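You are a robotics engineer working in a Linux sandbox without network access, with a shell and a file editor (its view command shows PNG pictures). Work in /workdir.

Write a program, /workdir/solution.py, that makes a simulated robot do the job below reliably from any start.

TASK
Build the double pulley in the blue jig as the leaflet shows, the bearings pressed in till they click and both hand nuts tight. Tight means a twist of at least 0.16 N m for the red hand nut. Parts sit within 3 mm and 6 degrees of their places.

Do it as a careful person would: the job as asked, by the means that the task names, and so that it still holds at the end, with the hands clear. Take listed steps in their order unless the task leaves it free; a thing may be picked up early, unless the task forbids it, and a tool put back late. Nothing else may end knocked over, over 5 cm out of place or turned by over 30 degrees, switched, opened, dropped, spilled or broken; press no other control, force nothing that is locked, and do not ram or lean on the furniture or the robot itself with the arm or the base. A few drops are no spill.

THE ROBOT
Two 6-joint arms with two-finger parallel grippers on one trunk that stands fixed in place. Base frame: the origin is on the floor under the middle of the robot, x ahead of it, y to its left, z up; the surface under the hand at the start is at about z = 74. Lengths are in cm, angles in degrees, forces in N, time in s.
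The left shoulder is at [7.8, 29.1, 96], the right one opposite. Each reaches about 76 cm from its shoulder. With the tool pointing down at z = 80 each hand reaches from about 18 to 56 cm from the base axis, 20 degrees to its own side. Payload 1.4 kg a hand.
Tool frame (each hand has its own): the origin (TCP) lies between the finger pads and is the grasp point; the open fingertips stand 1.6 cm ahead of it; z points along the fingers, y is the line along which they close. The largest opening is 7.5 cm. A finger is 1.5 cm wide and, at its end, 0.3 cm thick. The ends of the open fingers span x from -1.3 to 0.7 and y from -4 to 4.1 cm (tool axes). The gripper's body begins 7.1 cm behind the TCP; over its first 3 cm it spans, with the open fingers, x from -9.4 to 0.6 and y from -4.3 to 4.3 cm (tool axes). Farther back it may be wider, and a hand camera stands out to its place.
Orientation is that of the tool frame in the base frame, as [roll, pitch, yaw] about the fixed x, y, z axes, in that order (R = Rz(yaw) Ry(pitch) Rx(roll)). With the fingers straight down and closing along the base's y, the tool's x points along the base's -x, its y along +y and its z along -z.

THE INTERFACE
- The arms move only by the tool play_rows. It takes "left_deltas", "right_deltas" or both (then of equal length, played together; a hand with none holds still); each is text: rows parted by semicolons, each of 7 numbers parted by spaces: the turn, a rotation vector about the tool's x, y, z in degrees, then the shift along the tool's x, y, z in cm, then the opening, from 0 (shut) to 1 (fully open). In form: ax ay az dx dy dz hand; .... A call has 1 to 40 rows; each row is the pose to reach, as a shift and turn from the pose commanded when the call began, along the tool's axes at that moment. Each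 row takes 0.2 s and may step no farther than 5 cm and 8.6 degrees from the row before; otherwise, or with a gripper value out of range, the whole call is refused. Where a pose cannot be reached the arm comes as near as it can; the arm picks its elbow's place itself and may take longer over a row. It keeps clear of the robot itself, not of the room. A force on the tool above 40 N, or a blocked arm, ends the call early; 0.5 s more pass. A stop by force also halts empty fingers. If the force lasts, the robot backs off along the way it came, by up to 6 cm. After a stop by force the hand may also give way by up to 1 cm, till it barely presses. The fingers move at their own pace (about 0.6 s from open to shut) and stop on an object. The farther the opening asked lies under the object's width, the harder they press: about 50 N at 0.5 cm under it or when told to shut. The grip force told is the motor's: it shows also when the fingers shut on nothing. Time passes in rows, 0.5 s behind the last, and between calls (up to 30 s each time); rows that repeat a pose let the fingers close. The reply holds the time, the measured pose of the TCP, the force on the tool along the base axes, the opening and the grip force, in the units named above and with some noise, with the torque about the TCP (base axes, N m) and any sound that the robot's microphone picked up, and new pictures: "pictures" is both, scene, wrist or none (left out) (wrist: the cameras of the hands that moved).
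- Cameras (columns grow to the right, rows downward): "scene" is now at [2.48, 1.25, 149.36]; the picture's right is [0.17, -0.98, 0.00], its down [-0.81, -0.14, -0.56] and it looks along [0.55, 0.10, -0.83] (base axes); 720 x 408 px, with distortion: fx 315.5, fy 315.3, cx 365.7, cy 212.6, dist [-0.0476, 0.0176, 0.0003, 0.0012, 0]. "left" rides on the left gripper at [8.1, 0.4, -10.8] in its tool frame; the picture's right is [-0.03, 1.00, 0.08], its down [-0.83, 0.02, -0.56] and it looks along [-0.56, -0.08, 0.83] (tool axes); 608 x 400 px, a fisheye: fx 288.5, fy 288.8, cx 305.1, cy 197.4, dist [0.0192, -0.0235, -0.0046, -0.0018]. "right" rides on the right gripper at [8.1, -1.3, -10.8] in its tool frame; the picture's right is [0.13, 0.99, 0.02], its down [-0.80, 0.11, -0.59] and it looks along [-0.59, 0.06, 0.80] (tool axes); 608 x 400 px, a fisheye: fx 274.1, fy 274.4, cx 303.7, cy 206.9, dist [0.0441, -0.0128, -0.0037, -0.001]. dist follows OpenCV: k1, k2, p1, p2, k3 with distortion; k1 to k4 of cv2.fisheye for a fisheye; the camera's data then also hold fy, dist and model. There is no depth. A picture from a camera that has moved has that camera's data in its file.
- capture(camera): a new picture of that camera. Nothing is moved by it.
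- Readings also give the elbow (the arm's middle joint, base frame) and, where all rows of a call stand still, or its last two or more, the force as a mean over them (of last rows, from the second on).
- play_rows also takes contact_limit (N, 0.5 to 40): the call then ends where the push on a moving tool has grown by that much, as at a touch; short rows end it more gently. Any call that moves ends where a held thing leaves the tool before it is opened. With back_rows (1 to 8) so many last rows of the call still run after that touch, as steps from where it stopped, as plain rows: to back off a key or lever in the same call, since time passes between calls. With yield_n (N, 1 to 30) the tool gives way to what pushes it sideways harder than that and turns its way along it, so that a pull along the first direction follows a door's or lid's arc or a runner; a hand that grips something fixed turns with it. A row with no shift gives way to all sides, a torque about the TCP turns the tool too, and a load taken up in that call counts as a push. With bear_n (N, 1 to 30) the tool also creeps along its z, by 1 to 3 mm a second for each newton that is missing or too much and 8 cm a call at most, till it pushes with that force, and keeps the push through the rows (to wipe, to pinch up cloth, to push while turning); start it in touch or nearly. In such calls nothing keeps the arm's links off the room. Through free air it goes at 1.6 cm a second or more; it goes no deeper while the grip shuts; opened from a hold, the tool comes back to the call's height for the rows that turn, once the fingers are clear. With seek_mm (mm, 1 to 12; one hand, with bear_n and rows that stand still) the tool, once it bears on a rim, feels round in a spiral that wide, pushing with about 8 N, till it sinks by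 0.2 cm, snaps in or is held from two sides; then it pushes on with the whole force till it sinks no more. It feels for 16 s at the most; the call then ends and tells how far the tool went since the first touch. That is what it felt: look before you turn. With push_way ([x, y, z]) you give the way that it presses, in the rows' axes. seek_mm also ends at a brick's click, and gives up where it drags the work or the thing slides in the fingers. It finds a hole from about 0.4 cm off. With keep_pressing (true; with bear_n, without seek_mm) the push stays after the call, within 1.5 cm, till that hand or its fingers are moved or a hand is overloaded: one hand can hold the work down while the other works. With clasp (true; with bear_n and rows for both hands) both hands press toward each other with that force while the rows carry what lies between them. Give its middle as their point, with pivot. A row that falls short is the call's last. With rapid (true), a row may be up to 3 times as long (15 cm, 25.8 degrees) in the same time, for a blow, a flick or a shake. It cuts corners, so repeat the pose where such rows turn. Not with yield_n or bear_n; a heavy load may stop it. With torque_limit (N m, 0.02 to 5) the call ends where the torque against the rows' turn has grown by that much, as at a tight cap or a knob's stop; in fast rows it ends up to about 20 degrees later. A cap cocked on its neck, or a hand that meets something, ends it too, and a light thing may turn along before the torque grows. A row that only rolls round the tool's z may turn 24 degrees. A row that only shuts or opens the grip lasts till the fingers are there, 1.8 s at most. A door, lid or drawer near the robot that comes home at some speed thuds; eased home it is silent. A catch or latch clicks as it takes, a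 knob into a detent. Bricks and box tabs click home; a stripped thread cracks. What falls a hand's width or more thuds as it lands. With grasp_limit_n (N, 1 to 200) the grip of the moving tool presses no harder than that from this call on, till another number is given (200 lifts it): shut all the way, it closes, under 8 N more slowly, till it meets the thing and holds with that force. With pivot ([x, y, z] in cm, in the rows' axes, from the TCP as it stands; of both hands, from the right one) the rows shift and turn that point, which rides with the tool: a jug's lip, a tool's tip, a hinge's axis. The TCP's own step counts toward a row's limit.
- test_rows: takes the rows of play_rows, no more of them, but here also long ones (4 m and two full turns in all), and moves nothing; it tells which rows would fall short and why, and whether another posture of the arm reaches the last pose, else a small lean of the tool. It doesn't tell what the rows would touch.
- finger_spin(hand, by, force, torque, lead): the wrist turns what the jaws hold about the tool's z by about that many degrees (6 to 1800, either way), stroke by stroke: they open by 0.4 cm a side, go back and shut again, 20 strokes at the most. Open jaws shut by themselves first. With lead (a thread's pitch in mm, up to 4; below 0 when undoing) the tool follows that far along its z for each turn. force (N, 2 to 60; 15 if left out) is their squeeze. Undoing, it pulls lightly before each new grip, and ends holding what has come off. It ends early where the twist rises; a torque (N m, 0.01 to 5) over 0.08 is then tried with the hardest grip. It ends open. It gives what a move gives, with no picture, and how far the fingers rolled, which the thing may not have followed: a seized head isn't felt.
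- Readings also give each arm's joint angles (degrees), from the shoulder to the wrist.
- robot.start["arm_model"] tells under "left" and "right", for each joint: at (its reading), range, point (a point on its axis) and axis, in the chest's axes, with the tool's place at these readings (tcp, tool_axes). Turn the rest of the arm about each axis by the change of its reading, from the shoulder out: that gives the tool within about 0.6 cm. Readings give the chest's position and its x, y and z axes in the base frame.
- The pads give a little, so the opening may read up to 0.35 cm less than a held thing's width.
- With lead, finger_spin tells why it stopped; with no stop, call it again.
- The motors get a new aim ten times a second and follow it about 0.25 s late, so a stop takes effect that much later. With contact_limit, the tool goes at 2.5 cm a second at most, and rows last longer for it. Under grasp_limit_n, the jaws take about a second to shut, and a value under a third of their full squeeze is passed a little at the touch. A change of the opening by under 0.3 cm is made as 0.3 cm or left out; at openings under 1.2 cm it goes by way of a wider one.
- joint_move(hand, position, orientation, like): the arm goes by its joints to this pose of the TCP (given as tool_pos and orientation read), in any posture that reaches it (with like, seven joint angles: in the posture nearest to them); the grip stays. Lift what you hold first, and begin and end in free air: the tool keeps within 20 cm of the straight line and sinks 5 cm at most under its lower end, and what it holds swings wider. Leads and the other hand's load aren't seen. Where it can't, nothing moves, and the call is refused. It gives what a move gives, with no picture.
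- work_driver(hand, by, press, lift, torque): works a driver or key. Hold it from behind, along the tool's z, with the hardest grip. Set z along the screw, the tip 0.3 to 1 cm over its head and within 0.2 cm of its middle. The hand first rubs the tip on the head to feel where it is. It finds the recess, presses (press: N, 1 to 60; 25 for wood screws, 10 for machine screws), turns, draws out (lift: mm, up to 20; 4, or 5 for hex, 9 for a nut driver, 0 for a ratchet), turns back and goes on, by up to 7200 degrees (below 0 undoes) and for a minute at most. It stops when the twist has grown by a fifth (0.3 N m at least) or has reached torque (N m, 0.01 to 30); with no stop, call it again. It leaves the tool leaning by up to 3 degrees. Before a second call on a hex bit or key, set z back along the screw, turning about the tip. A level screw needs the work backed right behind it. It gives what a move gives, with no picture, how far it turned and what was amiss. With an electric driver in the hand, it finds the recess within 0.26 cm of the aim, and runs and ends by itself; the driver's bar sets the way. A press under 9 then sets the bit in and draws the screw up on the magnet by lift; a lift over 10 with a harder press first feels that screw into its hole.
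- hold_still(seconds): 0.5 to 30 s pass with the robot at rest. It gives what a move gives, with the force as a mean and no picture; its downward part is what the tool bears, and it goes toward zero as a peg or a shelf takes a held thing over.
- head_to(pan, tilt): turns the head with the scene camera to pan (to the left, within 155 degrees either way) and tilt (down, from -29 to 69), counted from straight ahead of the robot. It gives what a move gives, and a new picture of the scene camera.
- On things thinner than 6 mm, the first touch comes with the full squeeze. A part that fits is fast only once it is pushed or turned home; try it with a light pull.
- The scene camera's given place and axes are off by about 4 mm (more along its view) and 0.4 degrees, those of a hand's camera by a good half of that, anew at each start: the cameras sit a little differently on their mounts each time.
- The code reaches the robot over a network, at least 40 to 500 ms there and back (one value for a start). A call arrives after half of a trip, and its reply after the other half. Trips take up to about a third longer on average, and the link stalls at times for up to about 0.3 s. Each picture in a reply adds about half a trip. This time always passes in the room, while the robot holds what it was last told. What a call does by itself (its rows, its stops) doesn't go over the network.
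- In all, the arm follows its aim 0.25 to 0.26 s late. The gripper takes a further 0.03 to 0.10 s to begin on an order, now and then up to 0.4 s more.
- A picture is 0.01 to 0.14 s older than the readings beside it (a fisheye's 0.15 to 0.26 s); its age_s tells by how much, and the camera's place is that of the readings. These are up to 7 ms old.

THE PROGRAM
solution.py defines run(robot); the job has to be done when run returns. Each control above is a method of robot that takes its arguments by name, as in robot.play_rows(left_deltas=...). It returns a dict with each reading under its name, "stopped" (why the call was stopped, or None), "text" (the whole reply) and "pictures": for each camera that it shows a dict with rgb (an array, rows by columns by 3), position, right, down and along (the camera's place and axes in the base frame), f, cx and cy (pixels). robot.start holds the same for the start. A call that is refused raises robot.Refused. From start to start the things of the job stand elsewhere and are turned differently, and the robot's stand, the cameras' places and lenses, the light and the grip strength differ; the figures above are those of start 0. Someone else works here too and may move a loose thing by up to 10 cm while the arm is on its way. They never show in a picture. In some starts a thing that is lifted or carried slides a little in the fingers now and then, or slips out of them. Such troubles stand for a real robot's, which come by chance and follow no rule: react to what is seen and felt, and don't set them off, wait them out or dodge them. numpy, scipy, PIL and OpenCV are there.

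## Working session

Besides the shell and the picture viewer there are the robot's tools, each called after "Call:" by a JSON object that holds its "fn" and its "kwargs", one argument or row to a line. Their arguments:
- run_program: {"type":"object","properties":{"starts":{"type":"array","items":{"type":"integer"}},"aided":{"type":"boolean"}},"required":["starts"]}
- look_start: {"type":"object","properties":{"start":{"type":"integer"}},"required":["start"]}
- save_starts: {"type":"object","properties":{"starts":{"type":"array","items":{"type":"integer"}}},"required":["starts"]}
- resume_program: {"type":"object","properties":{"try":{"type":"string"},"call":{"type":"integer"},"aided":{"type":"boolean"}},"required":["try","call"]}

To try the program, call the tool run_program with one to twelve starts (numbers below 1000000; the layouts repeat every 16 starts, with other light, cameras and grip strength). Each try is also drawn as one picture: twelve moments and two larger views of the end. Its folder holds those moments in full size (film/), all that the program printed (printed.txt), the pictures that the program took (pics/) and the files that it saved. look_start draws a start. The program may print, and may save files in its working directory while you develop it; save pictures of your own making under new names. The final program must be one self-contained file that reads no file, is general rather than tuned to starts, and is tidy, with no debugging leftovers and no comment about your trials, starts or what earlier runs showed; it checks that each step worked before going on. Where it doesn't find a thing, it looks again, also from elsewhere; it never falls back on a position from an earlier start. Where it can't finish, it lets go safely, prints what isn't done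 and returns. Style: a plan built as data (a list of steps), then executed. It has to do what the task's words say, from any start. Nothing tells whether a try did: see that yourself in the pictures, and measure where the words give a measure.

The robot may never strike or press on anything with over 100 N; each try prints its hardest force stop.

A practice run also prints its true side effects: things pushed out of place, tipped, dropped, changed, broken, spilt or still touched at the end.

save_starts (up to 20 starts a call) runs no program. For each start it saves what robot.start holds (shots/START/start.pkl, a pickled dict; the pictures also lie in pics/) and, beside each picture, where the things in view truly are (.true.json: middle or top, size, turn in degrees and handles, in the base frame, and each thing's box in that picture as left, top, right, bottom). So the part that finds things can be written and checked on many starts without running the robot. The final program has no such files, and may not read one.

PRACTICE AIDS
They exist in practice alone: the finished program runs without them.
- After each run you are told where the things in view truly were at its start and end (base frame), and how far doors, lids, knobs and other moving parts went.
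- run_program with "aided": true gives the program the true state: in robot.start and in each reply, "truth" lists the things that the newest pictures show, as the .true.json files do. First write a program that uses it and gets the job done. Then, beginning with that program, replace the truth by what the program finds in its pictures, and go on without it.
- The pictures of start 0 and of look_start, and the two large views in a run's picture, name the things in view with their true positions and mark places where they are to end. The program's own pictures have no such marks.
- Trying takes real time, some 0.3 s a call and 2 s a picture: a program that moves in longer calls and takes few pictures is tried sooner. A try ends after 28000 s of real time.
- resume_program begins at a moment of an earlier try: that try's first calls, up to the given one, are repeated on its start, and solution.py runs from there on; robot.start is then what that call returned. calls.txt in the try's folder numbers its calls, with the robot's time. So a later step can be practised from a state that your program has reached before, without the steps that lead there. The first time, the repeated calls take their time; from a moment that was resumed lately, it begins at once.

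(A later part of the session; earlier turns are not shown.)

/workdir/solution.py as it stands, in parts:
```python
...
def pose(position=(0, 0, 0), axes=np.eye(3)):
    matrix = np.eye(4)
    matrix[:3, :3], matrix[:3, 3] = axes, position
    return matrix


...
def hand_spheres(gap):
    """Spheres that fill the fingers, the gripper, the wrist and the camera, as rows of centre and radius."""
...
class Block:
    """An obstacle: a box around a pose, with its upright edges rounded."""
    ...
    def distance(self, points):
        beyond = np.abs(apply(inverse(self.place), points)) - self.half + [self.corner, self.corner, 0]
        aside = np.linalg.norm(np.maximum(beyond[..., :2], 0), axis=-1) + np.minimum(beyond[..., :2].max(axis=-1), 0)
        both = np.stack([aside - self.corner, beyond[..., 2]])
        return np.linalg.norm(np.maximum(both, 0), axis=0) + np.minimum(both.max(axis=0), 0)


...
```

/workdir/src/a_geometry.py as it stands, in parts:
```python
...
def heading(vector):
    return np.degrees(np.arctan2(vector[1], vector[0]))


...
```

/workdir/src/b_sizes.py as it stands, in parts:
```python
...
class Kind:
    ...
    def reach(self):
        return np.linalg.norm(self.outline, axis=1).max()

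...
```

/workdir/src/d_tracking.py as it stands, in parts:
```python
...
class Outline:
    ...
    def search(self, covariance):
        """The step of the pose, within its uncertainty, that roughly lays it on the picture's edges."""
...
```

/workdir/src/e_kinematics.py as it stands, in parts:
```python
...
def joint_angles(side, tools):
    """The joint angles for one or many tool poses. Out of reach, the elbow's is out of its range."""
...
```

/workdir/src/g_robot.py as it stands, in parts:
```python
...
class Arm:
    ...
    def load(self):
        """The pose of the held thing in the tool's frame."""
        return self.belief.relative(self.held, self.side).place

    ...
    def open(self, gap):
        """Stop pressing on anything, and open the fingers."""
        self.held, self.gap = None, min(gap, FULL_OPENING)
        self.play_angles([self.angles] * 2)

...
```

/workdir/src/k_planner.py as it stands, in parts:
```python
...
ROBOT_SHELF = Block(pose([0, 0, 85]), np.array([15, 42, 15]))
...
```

```bash
cd /workdir && cat src/f_belief.py src/h_eyes.py src/j_workplace.py
```

```text
# --------------------------------------------------------------------------------------
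# The belief: one Kalman filter over where the things are and how the robot misreads itself.
# --------------------------------------------------------------------------------------

UNKNOWNS = 150
JOINT_OFFSETS = np.radians([0.6, 1.0, 1.0, 3.5, 1.8, 1.8])
# What a move changes at random: the six joints' play, and how much of the base's shift has faded.
PLAY = np.r_[np.radians([0.17, 0.06, 0.08, 0.15, 0.2, 0.2]), 0.1]
PLAY_JOINT, PLAY_TRAVEL = [0, 1, 2, 3, 4, 5, 2], np.array([0.3, 5, 5, 5, 1, 1, 20])


def spread(across, upward, tilting, turning):
    """Standard deviations for the six steps of a pose, from cm and degrees."""
    return np.r_[across, across, upward, np.radians([tilting, tilting, turning])]


class Estimate:
    """A pose, with the step that it takes for each change of the belief's unknowns."""

    def __init__(self, place, slope=None):
        self.place = place
        self.slope = np.zeros((6, UNKNOWNS)) if slope is None else slope

    def __matmul__(self, other):
        axes = self.place[:3, :3]
        slope = self.slope + np.vstack([axes @ other.slope[:3], axes @ other.slope[3:]])
        slope[:3] += np.cross(self.slope[3:].T, axes @ other.place[:3, 3]).T
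        return Estimate(self.place @ other.place, slope)

    def inverse(self):
        back = Estimate(inverse(self.place))
        return Estimate(back.place, -(back @ self @ back).slope)


@dataclass(eq=False)
class Thing:
    """A part. Its pose is kept relative to what carries it: the table (None), a hand or a thing."""
    kind: Kind
    unknowns: slice
    local: np.ndarray = None
    carrier: object = None
    missing: bool = True


class Belief:
    def __init__(self):
        self.mean, self.covariance = np.zeros(UNKNOWNS), np.zeros((UNKNOWNS, UNKNOWNS))
        self.used, self.things, self.angles = 0, [], {}
        self.size, self.level = self.reserve([0.03]).start, self.reserve([0.8]).start
        self.mean[[self.size, self.level]] = 0.96, 74.0
        self.mounts = {"scene": self.reserve(spread(0.4, 0.6, 0.4, 0.4))}
        self.bases, self.offsets, self.plays, self.sags = {}, {}, {}, {}
        for side in SHOULDERS:
            self.mounts[side] = self.reserve(spread(0.15, 0.25, 0.25, 0.25))
            self.bases[side] = self.reserve(spread(0.6, 0.6, 0.3, 0.0))
            self.offsets[side], self.plays[side] = self.reserve(JOINT_OFFSETS), self.reserve(PLAY)
            self.sags[side] = self.reserve(np.radians([0.5, 0.5, 1.0, 1.0]))
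            self.centre_readings(side)

    def reserve(self, deviations):
        block = slice(self.used, self.used + len(deviations))
        self.used = block.stop
        self.loosen(block, deviations)
        return block

    def loosen(self, block, deviations):
        self.covariance[block, block] += np.diag(np.square(deviations))

    def derive(self, block, slope):
        """Let a block of unknowns follow from the others as the slope says."""
        self.covariance[block] = slope @ self.covariance
        self.covariance[:, block] = self.covariance @ slope.T

    def centre_readings(self, side):
        """The joints' offsets turn a hand far more than they shift it, so the arm's base makes up for them."""
        self.angles[side] = joint_angles(side, pose(SHOULDERS[side] + [30, 0, -12], FINGERS_DOWN))
        shift = slice(self.bases[side].start, self.bases[side].start + 3)
        slope = np.eye(UNKNOWNS)[shift]
        slope[:, self.offsets[side]] = -0.9 * self.frame(side).slope[:3, self.offsets[side]]
        self.derive(shift, slope)

    def learn(self, rows, values):
        """Take in that rows @ (change of the unknowns) = values, to a noise of one."""
        shared = self.covariance @ rows.T
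        gain = np.linalg.solve(rows @ shared + np.eye(len(rows)), shared.T).T
        self.mean = self.mean + gain @ values
        reduced = self.covariance - gain @ shared.T
        self.covariance = (reduced + reduced.T) / 2

    def settle(self, estimate, deviations):
        """Take in that a pose is no shift and no turn, to within these deviations."""
        self.learn(estimate.slope / deviations[:, None], -difference(estimate.place, np.eye(4)) / deviations)

    @property
    def scale(self):
        return self.mean[self.size]

    @property
    def table(self):
        return self.mean[self.level]

    def adjusted(self, place, block):
        return Estimate(nudged(place, self.mean[block]), np.eye(6, UNKNOWNS, block.start))

    def scaled(self, place):
        """A pose given in the parts' nominal lengths."""
        estimate = Estimate(pose(place[:3, 3] * self.scale, place[:3, :3]))
        estimate.slope[:3, self.size] = place[:3, 3]
        return estimate

    def unscaled(self, estimate):
        position, slope = estimate.place[:3, 3] / self.scale, estimate.slope.copy()
        slope[:3, self.size] -= position
        slope[:3] /= self.scale
        return Estimate(pose(position, estimate.place[:3, :3]), slope)

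    def read(self, side, angles):
        """Take a new reading of an arm. A joint that has moved may lie anywhere in its play again."""
        travel, block = np.abs(angles - self.angles[side]), self.plays[side]
        kept = np.exp(-travel[PLAY_JOINT] / PLAY_TRAVEL - travel.max() / 20)
        self.derive(block, kept[:, None] * np.eye(len(PLAY), UNKNOWNS, block.start))
        self.loosen(block, PLAY * np.sqrt(1 - kept ** 2))
        self.mean[block] *= kept
        self.angles[side] = angles

    def misreading(self, side, angles):
        """How the true joint angles differ from read ones, as a slope against the unknowns."""
        slope = np.eye(6, UNKNOWNS, self.offsets[side].start) + np.eye(6, UNKNOWNS, self.plays[side].start)
        slope[1:5, self.sags[side]] = np.diag(np.sin(np.radians([*np.cumsum(angles[1:4]), angles[4]])))
        return slope

    def shift_share(self, side, angles):
        """The readings are shifted as if the arm's base were, but less so when the elbow is nearly straight.
        This is the share of the shift that is left; over 1 all of it is."""
        swing, shoulder, elbow = np.radians(np.moveaxis(angles, -1, 0)[:3])
        bend = elbow - np.radians(JOINT_RANGES[2, 0])
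        lean = shoulder + bend / 2
        outward = np.stack([np.cos(swing) * np.sin(lean), np.sin(swing) * np.sin(lean), np.cos(lean)], axis=-1)
        stretch = outward @ self.mean[self.bases[side]][:3]
        return np.maximum(3.7 * np.sin(bend / 2 - 0.08 * np.sign(stretch)), 0) / (np.abs(stretch) + 1e-6)

    def hand(self, side):
        misreading = self.misreading(side, self.angles[side])
        angles = self.angles[side] + np.degrees(misreading @ self.mean)
        frames, share = link_frames(side, angles), self.shift_share(side, angles)
        base, fade = self.adjusted(np.eye(4), self.bases[side]), self.plays[side].stop - 1
        fading = np.clip(2.5 - 2 * share, 0, 2) * base.place[:3, 3]
        base.place[:3, 3] = SHOULDERS[side] + min(share, 1) * base.place[:3, 3] + fading * self.mean[fade]
        base.slope[:3] *= min(share, 1)
        base.slope[:3, fade] = fading
        return base @ Estimate(shifted(frames[-1], -SHOULDERS[side]), joint_slopes(frames) @ misreading)

    def angles_for(self, side, tools):
        """The joint readings at which the tool is truly at one or many poses."""
        shift, lean = self.mean[self.bases[side]].reshape(2, 3)
        tools = pose(SHOULDERS[side], rotation(-lean)) @ pose(-SHOULDERS[side]) @ tools
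        angles, positions = joint_angles(side, tools), tools[..., :3, 3].copy()
        for _ in range(4):
            share = self.shift_share(side, angles)
            share = np.minimum(share, 1) + np.clip(2.5 - 2 * share, 0, 2) * self.mean[self.plays[side]][-1]
            tools[..., :3, 3] = positions - np.multiply.outer(share, shift)
            angles = joint_angles(side, tools)
        angles -= np.degrees(self.mean[self.offsets[side]] + self.mean[self.plays[side]][:6])
        sagging = np.sin(np.radians(np.concatenate([np.cumsum(angles[..., 1:4], axis=-1), angles[..., 4:5]], axis=-1)))
        angles[..., 1:5] -= sagging * np.degrees(self.mean[self.sags[side]])
        return angles

    def frame(self, what):
        """The true pose of the table top (None), of a hand or of a thing."""
        if what is None:
            table = Estimate(pose(self.table * Z))
            table.slope[2, self.level] = 1
            return table
        if what in SHOULDERS:
            return self.hand(what)
        return self.frame(what.carrier) @ self.adjusted(what.local, what.unknowns)

    def place(self, what):
        if isinstance(what, Thing):
            return self.place(what.carrier) @ nudged(what.local, self.mean[what.unknowns])
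        return self.frame(what).place

    def relative(self, what, to):
        return self.frame(to).inverse() @ self.frame(what)

    def doubt(self, estimate):
        return estimate.slope @ self.covariance @ estimate.slope.T

    def add(self, kind):
        self.things.append(Thing(kind, self.reserve(np.zeros(6))))
        return self.things[-1]

    def known(self):
        return [thing for thing in self.things if thing.local is not None]

    def put(self, thing, carrier, local):
        self.derive(thing.unknowns, local.slope)
        self.mean[thing.unknowns] = 0
        thing.carrier, thing.local = carrier, local.place

    def lay(self, thing, spot):
        """Take it that a thing stands on the table, roughly at a pose."""
        self.put(thing, None, Estimate(spot))
        self.unsettle(thing, spread(0.5, 0.2 if thing.kind is JIG else 0.3 * spot[2, 3], 0, 8))

    @contextmanager
    def supposing(self):
        """Whatever is taken in within this block is forgotten after it."""
        mean, covariance = self.mean.copy(), self.covariance.copy()
        things = [vars(thing).copy() for thing in self.things]
        yield
        self.mean, self.covariance = mean, covariance
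        for thing, before in zip(self.things, things):
            vars(thing).update(before)

    def hand_over(self, thing, carrier):
        self.put(thing, carrier, self.relative(thing, carrier))

    def unsettle(self, thing, deviations, about=None):
        """Allow that a thing has stirred by so much, in the axes and about the origin of a pose."""
        place = self.place(thing)
        about = pose(place[:3, 3]) if about is None else about
        stirred = (Estimate(inverse(self.place(thing.carrier)) @ about) @ Estimate(np.eye(4), np.eye(6, UNKNOWNS))
                   @ Estimate(inverse(about) @ place))
        root = stirred.slope[:, :6] * deviations
        self.covariance[thing.unknowns, thing.unknowns] += root @ root.T


# --------------------------------------------------------------------------------------
# Looking: every picture refines the belief by the known things in it.
# --------------------------------------------------------------------------------------

CLEAREST_FIRST = [NUT, WHEEL, GUARD, JIG, BUSH, PLATE, BEARING, SPACER, COVER]


class View:
    """A new picture, tied to the belief about the camera that took it."""

    def __init__(self, body, camera):
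        self.belief, self.camera, self.arm = body.belief, camera, body.arms.get(camera)
        self.picture = Picture(body.call("capture", camera=camera)["pictures"][camera])
        self.mount = inverse(self.arm.reading) @ self.picture.reported if self.arm else self.picture.reported
        self.seen = {}

    def eye(self):
        mounted = Estimate(self.mount) @ self.belief.adjusted(np.eye(4), self.belief.mounts[self.camera])
        return self.belief.frame(self.camera) @ mounted if self.arm else mounted

    def expected(self, thing):
        return self.belief.unscaled(self.eye().inverse() @ self.belief.frame(thing))

    def solids(self, things):
        eye, scale = inverse(self.eye().place), self.belief.scale
        places = [eye @ self.belief.place(thing) for thing in things]
        return [(thing.kind.prisms, pose(place[:3, 3] / scale, place[:3, :3])) for thing, place in zip(things, places)]

    def gripper(self):
        if not self.arm:
            return []
        return gripper_solids(inverse(self.eye().place) @ self.arm.place, self.arm.opening, self.belief.scale)

    def sight(self, thing):
        expected = self.expected(thing)
        others = self.solids([other for other in self.belief.known() if other is not thing]) + self.gripper()
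        return sight(self.picture, thing.kind.prisms, expected.place, self.belief.doubt(expected), others)

    def shows(self, thing):
        sighting = self.seen.get(thing)
        return bool(sighting) and sighting.quality > (0.35 if thing.kind.faint else 0.4) and sighting.surprise < 6.5

    def misses(self, thing):
        """Whether a thing should be in plain view but does not show."""
        return bool(self.seen.get(thing)) and self.seen[thing].count > 40 and not self.shows(thing)

    def track(self, thing):
        """Look for a thing where it should be, and learn from it if it is there."""
        sighting = self.seen[thing] = self.sight(thing)
        if self.shows(thing):
            self.belief.learn(sighting.rows @ self.expected(thing).slope, sighting.values)

    def track_all(self, but=None):
        for thing in sorted(self.belief.known(), key=lambda thing: CLEAREST_FIRST.index(thing.kind)):
            if thing is not but:
                self.track(thing)

    def follow(self, thing, stir, about=None):
        """Track all things, last one that has likely stirred a little and may have been jolted far more."""
        self.track_all(but=thing)
        self.belief.unsettle(thing, stir, about)
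        calm = self.sight(thing)
        with self.belief.supposing():
            self.belief.unsettle(thing, 10 * stir, about)
            jolted = self.sight(thing)
        if calm and jolted and jolted.quality > 0.48:
            if jolted.quality * jolted.count > (1.12 if calm.surprise < 5 else 0.98) * calm.quality * calm.count:
                self.belief.unsettle(thing, 10 * stir, about)
        self.track(thing)

    def align(self):
        """Track all things while the camera's pose is still vague: begin with the one that makes the rest fit best."""
        self.track_fingers()
        merits = {}
        for anchor in self.belief.known():
            if anchor.kind.reach > 2:
                with self.belief.supposing():
                    self.track(anchor)
                    if self.shows(anchor):
                        self.track_all(but=anchor)
                        merits[anchor] = sum(self.seen[thing].quality - 0.4 for thing in self.seen if self.shows(thing))
        if not merits:
            raise Setback(f"the {self.camera} camera shows none of the known things")
        anchor = max(merits, key=merits.get)
        self.track(anchor)
        self.track_all(but=anchor)

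    def track_fingers(self):
        """Learn how the camera sits on the gripper from where the fingertips show."""
        (fronts, place), _ = gripper_solids(np.eye(4), self.arm.opening, 1.0)
        tips = [Prism(BLACK, front.starts[front.starts[:, 1] > -2], 0.6, 0.65, shows="top") for front in fronts[1:]]
        expected = self.eye().inverse() @ self.belief.frame(self.camera) @ Estimate(place)
        sighting = sight(self.picture, tips, expected.place, self.belief.doubt(expected), [])
        if sighting and sighting.quality > 0.3 and sighting.surprise < 6.5:
            self.belief.learn(sighting.rows @ expected.slope, sighting.values)


# --------------------------------------------------------------------------------------
# The workplace: what lies where, and the looking around that keeps this up to date.
# --------------------------------------------------------------------------------------

PARTS = [PLATE, GUARD, COVER] + 2 * [BUSH, WHEEL, BEARING, SPACER, NUT]


class Workplace:
    def __init__(self, body):
        self.body, self.belief = body, body.belief
        self.jig, self.parts = self.belief.add(JIG), [self.belief.add(kind) for kind in PARTS]
        self.area = BEFORE_ROBOT  # the cells where parts may lie
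        self.to_leaflet = None  # for each cell, how far it lies before the leaflet's foot
        self.rest = None  # the pose of the rest on which the drilled plate waits

    def loose(self, kind=None):
        return [thing for thing in self.parts if thing.carrier is None and kind in (None, thing.kind)]

    def overview(self, pan):
        for arm in self.body.arms.values():
            arm.park()
        self.body.call("head_to", pan=pan, tilt=58)
        return View(self.body, "scene")

    def outlook(self, side, bearing, radius):
        """A view from a hand's camera, from high up."""
        position = (SHOULDERS[side] + turn(Z, bearing) @ X * radius) * [1, 1, 0] + (self.belief.table + 22) * Z
        self.body.use(side).travel(pose(position, tool_axes(bearing, 15)), FULL_OPENING)
        return View(self.body, side)

    def survey(self):
        """Find the jig, the table's edges and the parts, and learn how each arm misreads itself."""
        for pan in (0, -25, 25):
            if self.jig.missing:
                self.chart_table(Chart(self.overview(pan), BEFORE_ROBOT))
        if self.jig.missing:
            raise Setback("the jig is nowhere to be seen")
        for side, shoulder in SHOULDERS.items():
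            bearing = heading(self.belief.place(self.jig)[:3, 3] - shoulder)
            self.outlook(side, bearing, 30).align()
            view = self.outlook(side, bearing + shoulder[1], 34)
            view.track_all()
            self.review(view, afresh=(BEARING, SPACER))

    def chart_table(self, chart):
        chart.find(self.jig)
        if self.jig.missing:
            return
        jig = self.belief.relative(self.jig, None).place
        along, behind, _ = np.moveaxis(apply(inverse(jig), GROUND) * np.sign(jig[0, 1]), -1, 0)
        chart.area = chart.table_top(fringe=0) & (np.hypot(along, behind) < 55) & (np.abs(GROUND[..., 1]) < 72)
        chart.find_missing()
        top = chart.table_top(fringe=5)
        leaflet = ~top & (behind > 8) & (np.abs(along) < 32)
        self.area, self.to_leaflet = top & (np.hypot(along, behind) < 62), depth_in(~leaflet) - depth_in(leaflet)

    def review(self, view, afresh=()):
        """Search a picture for the loose things that are not where they were, and for all of some kinds."""
        for thing in self.loose():
            if view.shows(thing) or view.misses(thing):
                thing.missing = thing.kind in afresh or not view.shows(thing)
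        if any(thing.missing for thing in self.parts):
            Chart(view, self.area).find_missing()
        for cover in self.loose(COVER):
            if not cover.missing and self.belief.relative(cover, None).place[2, 3] > 0.7:
                self.rest = self.belief.relative(cover, None).place

    def lookouts(self, near):
        """Views in which to search: first of the place where a thing was last, then of everywhere."""
        if near is not None:
            side = min(SHOULDERS, key=lambda side: np.linalg.norm(near - SHOULDERS[side]))
            offset = near - SHOULDERS[side]
            for back in (20, 12):
                yield self.outlook(side, heading(offset), max(np.hypot(*offset[:2]) - back, 22))
        yield self.overview(heading(self.belief.place(self.jig)[:3, 3]))
        for side, radius, bearing in itertools.product(SHOULDERS, (24, 40), (-50, -20, 10, 40)):
            yield self.outlook(side, bearing * np.sign(SHOULDERS[side][1]), radius)

    def hunt(self, thing):
        near = None if thing.local is None else self.belief.place(thing)[:3, 3]
        thing.local = None
        for view in self.lookouts(near):
            view.track_all()
            self.review(view, afresh=(BEARING, SPACER))
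            if any(not other.missing for other in self.loose(thing.kind)):
                return
        raise Setback(f"no {thing.kind.name} is to be seen")

    def supply(self, kind):
        """The loose things of a kind whose place is known; if there is none, one is searched for."""
        if all(thing.missing for thing in self.loose(kind)):
            self.hunt(self.loose(kind)[0])
        return [thing for thing in self.loose(kind) if not thing.missing]
```

```bash
cd /workdir && cat src/e_kinematics.py; cat dev/trace.py; cat dev/build.sh dev/tr.sh; python3 - <<'E'
import pickle
r=pickle.load(open('runs/028_start11/reach.pkl','rb'))
print(len(r))
import collections
c=collections.Counter(t[:200] for T,t in r)
for k,v in c.most_common(8): print(v,repr(k))
E
```

```text
# --------------------------------------------------------------------------------------
# The arms' geometry. Both arms are described with the same joint directions.
# --------------------------------------------------------------------------------------

SHOULDERS = {"left": np.array([6.0, 30.0, 96.0]), "right": np.array([6.0, -30.0, 96.0])}
JOINT_AXES = np.array([Z, Y, Y, Y, X, Z])
LINKS = np.array([[2, 0, 0], [0, 0, 26.4], [-6, 0, 24.5], [0, 0, 7.4], [0, 0, 0], [4.4, 0, 16.63]])
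JOINT_RANGES = np.array([[-140, 140], [-88, 118], [14, 170], [-88, 88], [-88, 88], [-118, 118]])
FINGERS_DOWN = np.diag([-1.0, 1.0, -1.0])


def tool_axes(yaw, pitch):
    """Fingers that close level, turned by yaw and pointing forward from straight down by pitch."""
    return turn(Z, yaw) @ turn(Y, -pitch) @ FINGERS_DOWN


def link_frames(side, angles):
    """The frames at the six joints and, last, that of the tool."""
    frames = [pose(SHOULDERS[side])]
    for axis, angle, link in zip(JOINT_AXES, angles, LINKS):
        axes = turn(axis, angle)
        frames.append(frames[-1] @ pose(axes @ link, axes))
    return frames


def joint_slopes(frames, point=(0, 0, 0)):
    """The step of a point on the tool for a radian of each joint, as six columns."""
    axes = np.array([frame[:3, :3] @ axis for frame, axis in zip(frames, JOINT_AXES)])
    levers = apply(frames[-1], point) - np.array(frames[:-1])[:, :3, 3]
    return np.c_[np.cross(axes, levers), axes].T


def joint_angles(side, tools):
    """The joint angles for one or many tool poses. Out of reach, the elbow's is out of its range."""
    axes = tools[..., :3, :3]
    wrist = tools[..., :3, 3] - axes @ LINKS[5] - SHOULDERS[side]
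    swing = np.arctan2(wrist[..., 1], wrist[..., 0])
    cosine, sine = np.cos(swing)[..., None], np.sin(swing)[..., None]
    ahead, aside = cosine * axes[..., 0, :] + sine * axes[..., 1, :], cosine * axes[..., 1, :] - sine * axes[..., 0, :]
    slope = np.arctan2(ahead[..., 2], axes[..., 2, 2]) % (2 * np.pi)
    out = np.hypot(wrist[..., 0], wrist[..., 1]) - LINKS[0, 0] - LINKS[3, 2] * np.sin(slope)
    up = wrist[..., 2] - LINKS[3, 2] * np.cos(slope)
    upper, fore = np.linalg.norm(LINKS[1:3], axis=1)
    stretch = (out ** 2 + up ** 2 - upper ** 2 - fore ** 2) / (2 * upper * fore)
    bend = np.arccos(np.clip(stretch, -1, 1))
    shoulder = np.arctan2(out, up) - np.arctan2(fore * np.sin(bend), upper + fore * np.cos(bend))
    elbow = bend - np.arctan2(LINKS[2, 0], LINKS[2, 2]) - np.maximum(stretch - 1, 0)
    return np.degrees(np.stack([swing, shoulder, elbow, slope - shoulder - elbow,
                                -np.arcsin(np.clip(aside[..., 2], -1, 1)),
                                np.arctan2(aside[..., 0], aside[..., 1])], axis=-1))


def joint_margin(angles):
    """How far the joint that is nearest to an end of its range still is from it."""
    return np.minimum(angles - JOINT_RANGES[:, 0], JOINT_RANGES[:, 1] - angles).min(axis=-1)




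# ---- dev tracing ----
import pickle,time,sys,functools,os
np.set_printoptions(legacy='1.25',linewidth=220,formatter={'float':lambda v:f'{v:.2f}'})
class Rec:
    def __init__(s,robot): s.r=robot; s.start=robot.start; s.Refused=robot.Refused; s.log=[]; s.n=0; s.views={}
    def __getattr__(s,name):
        def f(**kw):
            try: r=getattr(s.r,name)(**kw)
            except s.Refused as e: s.log.append((name,kw,str(e))); raise
            s.n+=1; s.log.append((name,kw,{**r,'pictures':{c:{k:v for k,v in p.items() if k!='rgb'} for c,p in (r.get('pictures') or {}).items()}}))
            extra=[l for l in r['text'].split('\n') if not l.startswith(('left_','right_','left joints','right joints','clock','chest','head pan','taken','played','stops so far'))]
            if extra or r.get('stopped'): T('   >>',name,r.get('stopped'),extra)
            return r
        return f
REC=None; TF=None
def T(*a): print(REC.n,*a,file=TF,flush=True)
def nm(t): return t.kind.name.split()[0][:4]+str(t.unknowns.start//6-11)
def _wrap(cls,name,before=None,after=None):
    old=getattr(cls,name)
    @functools.wraps(old)
    def f(self,*a,**k):
        if before: before(self,*a,**k)
        r=old(self,*a,**k)
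        if after: after(r,self,*a,**k)
        return r
    setattr(cls,name,f)
def _keep(v): REC.views[REC.n]=(v.camera,[(t.kind.name,v.solids([t])[0][1],v.seen.get(t) and v.seen[t].quality) for t in v.belief.known()],v.arm and (inverse(v.eye().place)@v.arm.place,v.arm.opening,v.belief.scale))
TN={PLATE:'studded side plate',GUARD:'orange cable guard',COVER:'drilled side plate',BUSH:'brass bush',WHEEL:'black pulley wheel',SPACER:'white spacer',BEARING:'ball bearing',NUT:'red hand nut'}
def _true(b,t):
    c=apply(b.place(t),[0,0,t.kind.height/2*b.scale]); ts=[u for u in REC.log[-1][2].get('truth',[]) if u['name']==TN.get(t.kind)]
    if not ts: return ''
    u=min(ts,key=lambda u:np.linalg.norm(c-u['centre'])); d=c-u['centre']
    return f"TRUE d[{d[0]:.1f} {d[1]:.1f} {d[2]:.1f}] t{u.get('tilt')}"
def _follow(r,v,t,*a,**k):
    _keep(v); b=v.belief; s=v.seen.get(t); f=sys._getframe(2); who=[]
    while f and len(who)<1:
        if not f.f_code.co_name.startswith(('watch','f','passed')) or f.f_code.co_name in('fit',): who.append(f.f_code.co_name)
        f=f.f_back
    base=FIT.base; P=b.relative(t,base if t is not base else FIT.workplace.jig).place; H=b.relative(t,v.camera).place; A=v.arm.place; d=apply(A,PINCH)-b.place(t)[:3,3]; fw=unit(np.cross(A[:3,1],Z))
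    T(f"  {who[0][:8]:8s} {v.camera[0]} {nm(t)}",f"q{s.quality:.2f}/{s.surprise:.1f}/{s.count}" if s else 'UNSEEN','' if v.shows(t) else 'NO',f"base{P[:3,3]/b.scale} y{heading(P[:3,0]):.1f} t{tilt(P):.1f} pinch{np.array([d@fw,d@A[:3,1],d[2]])} op{v.arm.opening:.2f} F{v.arm.sensed('wrist_force')[2]:.0f}",_true(b,t),*[f'!{nm(o)}:{x.quality:.2f}/{x.surprise:.0f}' for o,x in v.seen.items() if x and o is not t and not v.shows(o) and x.count>30])
_wrap(View,'follow',after=_follow)
_wrap(Workplace,'review',after=lambda r,w,v,*a,**k:(_keep(v),any(t.missing for t in w.parts) and T('  missing',[nm(t) for t in w.parts if t.missing])))
_wrap(Chart,'find',after=lambda r,c,t:t.missing or c.view.camera=='scene' and REC.n<6 or T('  found',nm(t),c.belief.place(t)[:3,3]))
def _take(f,c):
    A=f.belief.place(c.thing)@c.hold; B=c.goal@c.hold
    T(f" take {nm(c.thing)} {c.side} cost {c.cost:.1f} pitch {np.degrees(np.arcsin(-A[2,0])):.0f} roll {np.degrees(np.arcsin(A[2,1])):.0f} at {A[:2,3]} q",f.belief.angles_for(c.side,A).round().astype(int),f"to {B[:2,3]}",f.belief.angles_for(c.side,B).round().astype(int))
_wrap(Fitter,'take',before=_take)
_wrap(Planner,'sweep',after=lambda r,*a:T('  sweep',a[-1],r))
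_wrap(Arm,'orbit',after=lambda r,a,s,x,by,*m,**k:k.get('push') and T(f"  orbit {by:.0f} {r and 'STOP'} M{a.sensed('moment')} F{a.sensed('wrist_force')} op{a.opening}"))
_co=carry_out
def carry_out(fitter,step):
    global FIT; FIT=fitter; T('STEP',step.text,f'cpu {time.process_time():.0f} scale {fitter.belief.scale:.3f}'); return _co(fitter,step)
_wrap(Setback,'__init__',before=lambda s,m:T('SETBACK',m))
_run=run
def run(robot):
    global REC,TF
    REC=Rec(robot); TF=open('trace.txt','w')
    try: _run(REC)
    finally: pickle.dump((REC.log,REC.views,{**robot.start,'pictures':{}}),open('log.pkl','wb'))
#!/bin/bash
# build.sh [final]
cd /workdir; cat src/[a-z]_*.py > solution.py; [ "$1" = final ] || cat dev/trace.py >> solution.py; python -m py_compile solution.py && wc -l solution.py
#!/bin/bash
# tr.sh run from to [width]
awk -v a=$2 -v b=$3 '$1>=a && $1<=b' /workdir/runs/$1/trace.txt | grep -v "None \[.stops so far" | sed -E 's/ +/ /g; s/([[ -])0\./\1./g; s/q0\./q./; s/base\[/b[/; s/pinch\[/p[/; s/TRUE d/T/; s/; the commanded.*//' | cut -c1-${4:-140}
420
290 'every row is in reach'
2 "right hand would fall short: row 2 (row 2: the arm would meet the robot's body; short by 3.2 cm and 0.0 degrees; no clear posture reaches the last pose from here; it does with the tool turned by [-16."
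2 "right hand would fall short: row 2 (row 2: the arm would meet the robot's body; short by 2.6 cm and 0.0 degrees; no clear posture reaches the last pose from here; it does with the tool turned by [-9.0"
2 "right hand would fall short: row 2 (row 2: the arm would meet the robot's body; short by 1.0 cm and 0.0 degrees; no clear posture reaches the last pose from here; it does with the tool turned by [-12."
2 "right hand would fall short: row 2 (row 2: the arm would meet the robot's body; short by 1.1 cm and 0.0 degrees; no clear posture reaches the last pose from here; it does with the tool turned by [-13."
1 "right hand would fall short: row 2 (row 2: the arm would meet the robot's body; short by 1.8 cm and 0.0 degrees; no clear posture reaches the last pose from here; it does with the tool turned by [0.0,"
1 "right hand would fall short: row 2 (row 2: the arm would meet the robot's body; short by 4.0 cm and 0.0 degrees; no clear posture reaches the last pose from here; it does with the tool turned by [-24."
1 "right hand would fall short: row 2 (row 2: the arm would meet the robot's body; short by 2.4 cm and 0.0 degrees; no clear posture reaches the last pose from here; it does with the tool turned by [4.0,"
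```

```bash
cd /workdir && dev/build.sh && cat > dev/shelf.py <<'E'
import pickle,sys,re
sys.path.insert(0,'/workdir')
from solution import *
r=pickle.load(open('/workdir/runs/028_start11/reach.pkl','rb'))
Ts=np.array([T for T,t in r]); body=np.array(["robot's body" in t for T,t in r]); ok=np.array([t.startswith('every') for T,t in r])
print(body.sum(),ok.sum(),len(r))
import collections
print(collections.Counter(re.sub(r'[-\d.]+','#',t)[:110] for T,t in r))
print('range',Ts[:,:3,3].min(0),Ts[:,:3,3].max(0))
sp=hand_spheres(7.5)
C=sp[:,:3]@Ts[:,:3,:3].transpose(0,2,1)+Ts[:,None,:3,3]
R=sp[:,3]
best=[]
for xm in np.arange(10,30,1.):
  for zm in np.arange(76,104,2.):
    for yh in (20,25,30,35,42,50):
      b=Block(pose([0,0,zm-30]),np.array([xm,yh,30]))
      d=(b.distance(C)-R).min(1)
      for m in (0,1,2):
        err=((d<m)&ok).sum()+((d>=m)&body).sum()
        best.append((err,xm,zm,yh,m))
best.sort(); print(best[:12])
E
python3 dev/shelf.py
```

```text
1915 solution.py
117 290 420
Counter({'every row is in reach': 290, "right hand would fall short: row # (row #: the arm would meet the robot's body; short by # cm and # degrees; n": 115, 'right hand would fall short: row # (row #: joint # at its end (# is at the shoulder); short by # cm and # degr': 5, "right hand would fall short: row # (row #: the arm can't take that pose from this posture; short by # cm and #": 4, "right hand would fall short: row #, # (row #: the arm would meet the robot's body; short by # cm and # degrees": 2, "right hand would fall short: row #, # (row #: the arm can't take that pose from this posture; short by # cm an": 2, 'right hand would fall short: row #, # (row #: joint # at its end (# is at the shoulder); short by # cm and # d': 1, 'right hand would fall short: row # (row #: joint #, #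 at its end (# is at the shoulder); short by # cm and # d': 1})
range [20.06 -61.64 74.51] [35.98 14.92 78.00]
[(17, 15.0, 84.0, 42, 1), (17, 16.0, 84.0, 42, 0), (19, 14.0, 84.0, 42, 2), (19, 16.0, 86.0, 42, 0), (20, 14.0, 86.0, 42, 2), (20, 15.0, 86.0, 42, 1), (21, 14.0, 82.0, 42, 2), (21, 16.0, 88.0, 42, 0), (21, 16.0, 90.0, 42, 0), (22, 14.0, 88.0, 42, 2), (22, 14.0, 90.0, 42, 2), (22, 15.0, 82.0, 42, 2)]
```

```bash
cd /workdir && cat >> dev/shelf.py <<'E'
b=Block(pose([0,0,54]),np.array([15,42,30]))
D=(b.distance(C)-R); d=D.min(1); w=D.argmin(1)
b2=ROBOT_SHELF; d2=(b2.distance(C)-R).min(1)
for i in np.argsort(d):
    if (d[i]<1 and ok[i]) or (d[i]>0 and body[i]):
        T=Ts[i]; q=joint_angles('right',T); m=re.search(r'short by ([\d.]+)',r[i][1])
        print(f'{d[i]:.1f} {d2[i]:.1f}',w[i],'BODY' if body[i] else 'ok',m and m.group(1),T[:3,3].round(1),'pitch',round(np.degrees(np.arcsin(-T[2,0]))),'yaw',round(heading(T[:3,1])-90),q.round().astype(int),C[i,w[i]].round(1))
E
python3 dev/shelf.py | tail -n +5; grep -n "robot's body" runs/027_start1[14]/trace.txt | cut -c1-260 | head -6; grep -n " take " runs/027_start11/trace.txt | tail -2;  grep -n " take " runs/027_start14/trace.txt | tail -2
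```

```text
-0.7 -2.6 0 ok None [26.70 -11.00 74.70] pitch 42 yaw 43 [ 42  22 164 -48  -1  -1] [16.60 -20.50 77.50]
0.0 -1.7 39 BODY 2.4 [20.40 -10.10 77.70] pitch 40 yaw -234 [ 37  15 144  20 -40 -89] [15.90 -11.80 83.00]
0.0 -0.1 0 BODY 1.5 [26.70 -39.60 75.00] pitch 10 yaw -22 [-25  18 145   7   0  -2] [17.20 -35.70 84.80]
0.1 0.1 47 BODY 1.7 [23.70 -6.10 76.20] pitch 16 yaw -243 [ 53  24 131  18 -15 -63] [16.40 -2.60 83.30]
0.2 -2.4 0 BODY 3.2 [21.00 -33.40 77.50] pitch 15 yaw -56 [-13  -7 164  12  10  42] [14.90 -24.30 86.50]
0.2 0.2 47 BODY 1.6 [23.90 -19.70 77.60] pitch 6 yaw -248 [ 37   8 149  22  -6 -75] [16.40 -14.50 83.40]
0.2 -2.1 0 BODY 1.8 [24.40 8.30 76.30] pitch 8 yaw 21 [62 48 87 39  5 41] [15.20 4.70 86.40]
0.2 -0.0 0 BODY 1.4 [30.10 1.10 77.80] pitch 37 yaw -22 [ 62  37 106  32  37  82] [17.50 6.20 81.80]
0.3 -3.2 0 BODY 3.0 [24.30 -17.60 77.30] pitch 13 yaw -17 [ 33  10 147  15  10  49] [14.10 -14.50 86.60]
0.3 0.3 0 BODY 1.4 [29.40 7.90 76.90] pitch 31 yaw -26 [65 50 82 48 31 91] [17.60 13.60 82.30]
0.3 0.2 47 BODY 1.4 [22.50 6.30 75.60] pitch 38 yaw -240 [ 57  36 117   8 -33 -57] [16.40 6.70 84.60]
0.3 -1.9 0 ok None [26.00 5.40 77.20] pitch 43 yaw 53 [ 62  28 134 -25   7   7] [17.60 -5.70 79.80]
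0.3 -5.8 0 BODY 5.4 [21.20 -4.40 76.80] pitch 9 yaw -18 [ 56  24 127  26   9  74] [11.50 -1.30 86.60]
0.4 0.4 47 BODY 1.5 [25.10 -18.80 75.30] pitch 2 yaw -238 [ 40  17 147  16  -2 -82] [16.60 -14.70 80.50]
0.4 0.4 0 BODY 1.1 [28.90 -33.30 76.90] pitch 23 yaw -23 [ -6   6 156  -5   7  16] [17.70 -28.50 84.10]
0.5 0.5 0 BODY 0.8 [29.90 -47.10 75.70] pitch 29 yaw -19 [-38  18 148 -14 -10 -18] [17.60 -43.00 81.50]
0.6 0.3 55 BODY 1.3 [21.20 9.90 77.80] pitch 2 yaw 66 [69 52 75 50  0  3] [16.80 12.30 82.90]
0.6 0.6 47 BODY 1.1 [25.40 -12.20 76.30] pitch 12 yaw -208 [  45   20  136   27  -11 -108] [16.90 -13.30 82.80]
0.7 0.7 0 BODY 1.0 [29.90 -21.00 75.10] pitch 31 yaw -24 [ 29  16 153  -8  24  49] [18.00 -15.70 80.60]
0.7 0.7 47 BODY 1.1 [25.50 -20.10 75.20] pitch 11 yaw -224 [  30   15  148   20  -11 -107] [16.90 -18.80 81.60]
0.7 0.0 0 BODY 1.1 [25.30 -15.30 77.00] pitch 15 yaw -44 [ 37  14 142  22  15  81] [17.30 -7.60 85.90]
0.8 0.8 55 BODY 1.1 [22.10 -32.20 75.70] pitch 19 yaw 75 [-12   4 161  14 -19 -86] [17.00 -31.90 80.60]
0.8 0.6 47 BODY 0.8 [22.40 -19.40 76.90] pitch 24 yaw -264 [ 25   4 157  11 -23 -69] [16.90 -14.60 84.80]
0.8 0.8 55 BODY 0.9 [21.80 -18.40 77.00] pitch 0 yaw 77 [ 43  14 144  21   0 -34] [17.10 -16.80 82.00]
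0.8 0.8 0 ok None [25.50 -10.30 75.20] pitch 14 yaw 47 [ 45  22 138   6  -1  -2] [18.10 -18.30 84.20]
0.8 -0.0 0 ok None [26.80 11.40 77.60] pitch 16 yaw 32 [64 48 83 35  8 30] [17.30 5.40 86.20]
0.8 -1.6 0 ok None [22.60 -34.20 77.50] pitch 11 yaw -48 [-16   0 158  13   6  32] [15.70 -26.40 87.10]
0.9 0.4 0 BODY 0.3 [23.20 -18.90 77.30] pitch 27 yaw 67 [ 26  -1 163  -3 -18 -37] [18.20 -30.50 83.60]
0.9 -2.7 0 ok None [24.20 -39.80 74.80] pitch 29 yaw 25 [-39  11 160  -5 -26 -61] [12.50 -45.20 80.70]
0.9 0.3 0 BODY 0.6 [22.20 -50.80 74.80] pitch 3 yaw -56 [-53  28 129  21   0   4] [17.20 -43.40 85.90]
0.9 -3.0 0 ok None [22.60 -31.30 76.10] pitch 2 yaw 18 [  0  11 152  16   0 -18] [14.30 -34.00 87.20]
1.0 -5.0 0 ok None [21.30 9.40 76.70] pitch 5 yaw -16 [65 46 89 44  5 80] [12.30 11.90 87.30]
1.0 1.0 0 ok None [29.00 12.90 76.80] pitch 34 yaw 37 [65 43 99  7 15 24] [18.30 5.00 81.60]
1.0 1.0 55 BODY 1.0 [21.90 -43.80 74.70] pitch 11 yaw 63 [ -38   15  150   17  -10 -101] [17.30 -41.80 79.70]
1.1 1.1 47 BODY 0.6 [24.50 -11.80 77.80] pitch 13 yaw -248 [ 46  15 138  22 -12 -65] [17.30 -7.30 84.50]
1.2 1.2 55 BODY 0.6 [22.60 -8.40 77.40] pitch 26 yaw 82 [ 49  11 148  -1 -14 -31] [17.40 -9.40 82.10]
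1.2 1.2 0 BODY 0.6 [28.60 11.30 75.10] pitch 28 yaw -38 [ 66  62  63  62  27 106] [18.50 19.20 81.20]
1.3 1.1 47 BODY 0.6 [23.90 -8.40 76.60] pitch 31 yaw -241 [ 41  20 138  16 -30 -76] [17.30 -6.90 85.10]
1.3 0.4 0 BODY 0.6 [26.20 -36.60 77.80] pitch 35 yaw -56 [ -6  -2 165  -8  26  44] [18.60 -25.50 82.20]
1.5 1.5 0 BODY 0.4 [25.70 -23.90 75.60] pitch 22 yaw -55 [ 23  11 153  11  22  77] [18.80 -14.00 83.00]
1.9 1.9 55 BODY 0.3 [21.90 -45.40 75.90] pitch 15 yaw 40 [-44  14 147  17 -15 -84] [18.20 -42.00 80.80]
runs/027_start11/trace.txt:75:129    >> play_rows None ["right hand out of reach, approached as far as the arm can: row 4 (row 4: the arm would meet the robot's body; short by 0.4 cm and 0.0 degrees)"]
runs/027_start11/trace.txt:81:136    >> play_rows None ["right hand out of reach, approached as far as the arm can: row 4 (row 4: the arm would meet the robot's body; short by 0.5 cm and 0.0 degrees)"]
runs/027_start11/trace.txt:87:143    >> play_rows None ["right hand out of reach, approached as far as the arm can: row 4 (row 4: the arm would meet the robot's body; short by 0.3 cm and 0.0 degrees)"]
runs/027_start11/trace.txt:93:150    >> play_rows None ["right hand out of reach, approached as far as the arm can: row 4 (row 4: the arm would meet the robot's body; short by 0.4 cm and 0.0 degrees)"]
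runs/027_start11/trace.txt:99:157    >> play_rows None ["right hand out of reach, approached as far as the arm can: row 5 (row 5: the arm would meet the robot's body; short by 0.5 cm and 0.0 degrees)"]
runs/027_start11/trace.txt:105:164    >> play_rows None ["right hand out of reach, approached as far as the arm can: row 4 (row 4: the arm would meet the robot's body; short by 0.3 cm and 0.0 degrees)"]
108:168   take     r whee10 q0.70/1.9/223  base[-38.50 18.40 -1.84] y-87.5 t0.4 pinch[-0.27 0.03 12.22] op7.45 F-0 TRUE d[-0.2 -0.3 0.1] t0
113:171 STEP take the hands away cpu 45 scale 0.936
253:475   take     l hand13 q0.81/0.8/160  base[30.08 12.97 -1.92] y-124.3 t0.2 pinch[-0.05 0.26 12.27] op6.01 F-1 TRUE d[0.9 0.0 -0.0] t0
256:476 STEP take the hands away cpu 102 scale 0.969
```

```bash
cd /workdir && grep -n "STEP" runs/027_start10/trace.txt | head -5; dev/tr.sh 027_start10 55 100 130 | head -40; echo; grep -n "STEP press" runs/027_start13/trace.txt | head -3
```

```text
1:0 STEP find the jig and the parts cpu 0 scale 0.960
6:14 STEP bring out the parts that lie behind the jig cpu 14 scale 0.949
7:14 STEP lay the studded plate in the jig cpu 14 scale 0.949
27:52 STEP stand the guard on its pins cpu 22 scale 0.961
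39:74 STEP put the first bush on cpu 26 scale 0.959
56 close_in r guar2 q.87/1.9/171 b[-22.57 17.24 -2.95] y-20.9 t2.3 p[-.20 -.36 5.73] op3.53 F1 T[-.8 -.3 .3] t0 !bear11:0.10/1
58 close_in r guar2 q.84/1.9/186 b[-22.54 17.23 -3.02] y-21.0 t2.3 p[-.06 -.06 3.48] op3.53 F-1 T[-.8 -.3 .3] t0 !bear11:0.17/2 !d
60 grasp r guar2 q.76/0.7/146 b[-22.57 17.22 -3.07] y-20.1 t2.5 p[-.06 .02 3.50] op1.25 F-0 T[-.8 -.3 .3] t0 !dril3:0.15/2
62 take r guar2 q.83/1.2/139 b[-22.65 16.92 .21] y-20.2 t2.5 p[-.11 .01 3.51] op1.25 F1 T[-.6 -.4 .4] t0 !dril3:0.11/1
65 fit r guar2 q.86/0.9/141 b[-.60 -.22 10.11] y-.2 t0.3 p[-.10 .00 3.52] op1.25 F-0 T[-1.0 -.5 .3] t2 !bear11:0.09/1 !dril3:0.26/
67 enter r guar2 q.88/1.2/140 b[.12 .21 2.60] y0.0 t0.7 p[-.09 -.01 3.55] op1.25 F-0 T[-.9 -.5 .2] t2 !bear11:0.09/2 !dril3:0.30/1
69 enter r guar2 q.86/1.7/139 b[-.07 .09 .59] y0.2 t0.5 p[-.15 -.01 3.55] op1.25 F-0 T[-.9 -.5 .3] t3 !bear11:0.09/2 !dril3:0.33/1
71 slide_do r guar2 q.85/1.6/138 b[-.04 .12 .49] y-.1 t0.6 p[-.14 -.01 3.52] op1.25 F-0 T[-1.0 -.5 .2] t3 !bear11:0.09/2 !dril3:0.
74 confirm r guar2 q.91/1.4/148 b[-.02 .09 .56] y-.2 t0.3 p[-.07 -.19 9.80] op3.55 F1 T[-.9 -.5 .3] t3 !bear11:0.08/1 !dril3:0.26/
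74 STEP put the first bush on cpu 26 scale .959
74 take bush4 right cost .8 pitch 25 roll 0 at [43.56 -32.40] q [ -2 30 123 1 0 -3] to [56.07 -12.92] [ 20 57 66 33 -2 -15]
76 take r bush4 q.61/2.4/116 b[-18.28 7.62 -3.07] y-78.7 t2.7 p[-.10 .23 12.10] op3.55 F-0 T[-.8 -.4 .3] t0 !bear11:0.09/1
76 missing ['bear11']
78 close_in r bush4 q.78/0.9/162 b[-18.30 7.62 -3.08] y-78.3 t2.7 p[-.28 -.14 3.76] op3.55 F0 T[-.8 -.5 .2] t0 !bear11:0.07/2
80 close_in r bush4 q.75/1.1/177 b[-18.30 7.63 -3.08] y-78.0 t2.7 p[-.09 .08 1.77] op3.55 F0 T[-.8 -.5 .2] t0 !bear11:0.08/2
82 close_in r bush4 q.70/1.9/176 b[-18.30 7.63 -3.08] y-77.9 t2.7 p[-.07 .07 1.96] op3.55 F1 T[-.8 -.5 .2] t0 !bear11:0.08/1
84 grasp r bush4 q.76/1.1/139 b[-18.29 7.65 -3.08] y-77.9 t2.8 p[-.08 .02 1.97] op1.61 F1 T[-.8 -.5 .2] t0 !bear11:0.08/2
86 take r bush4 q.76/0.9/141 b[-18.41 7.43 -.06] y-78.0 t2.5 p[-.07 .03 1.97] op1.61 F-0 T[-.7 -.5 .2] t0 !bear11:0.07/1
89 fit r bush4 q.82/2.2/137 b[3.91 -.37 10.12] y-46.3 t1.2 p[-.03 .03 1.95] op1.61 F-0 T[-.9 -.5 .2] t3 !bear6:0.09/2
91 enter r bush4 q.79/1.4/146 b[4.45 .31 6.80] y-45.6 t1.3 p[-.00 .04 1.97] op1.61 F-1 T[-.9 -.6 .2] t2 !bear6:0.30/2
93 enter r bush4 q.80/1.1/142 b[4.44 .08 6.90] y-45.1 t0.6 p[-.02 .02 1.98] op1.61 F-0 T[-.9 -.5 .2] t2 !bear6:0.31/2
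95 enter r bush4 q.79/0.7/141 b[4.50 .03 4.98] y-45.2 t0.8 p[-.02 .02 1.99] op1.61 F-0 T[-.9 -.6 .2] t2 !bear6:0.34/2
97 slide_do r bush4 q.67/1.7/122 b[4.56 .04 .49] y-45.4 t0.6 p[-.03 .02 2.01] op1.61 F1 T[-.9 -.4 .2] t2
100 confirm r bush4 q.81/1.6/116 b[4.63 -.02 .44] y-45.5 t0.8 p[-.17 -.27 9.90] op3.50 F1 T[-.9 -.5 .3] t3 !bear6:0.19/2
100 STEP put the second bush on cpu 31 scale .959
100 take bush9 right cost 3.9 pitch 35 roll 0 at [44.83 16.45] q [51 70 49 25 4 2] to [53.85 -21.52] [ 9 41 98 8 -10 -23]

142:270 STEP press the first bearing in till it clicks cpu 66 scale 0.998
149:285 STEP press the second bearing in till it clicks cpu 68 scale 0.998
```

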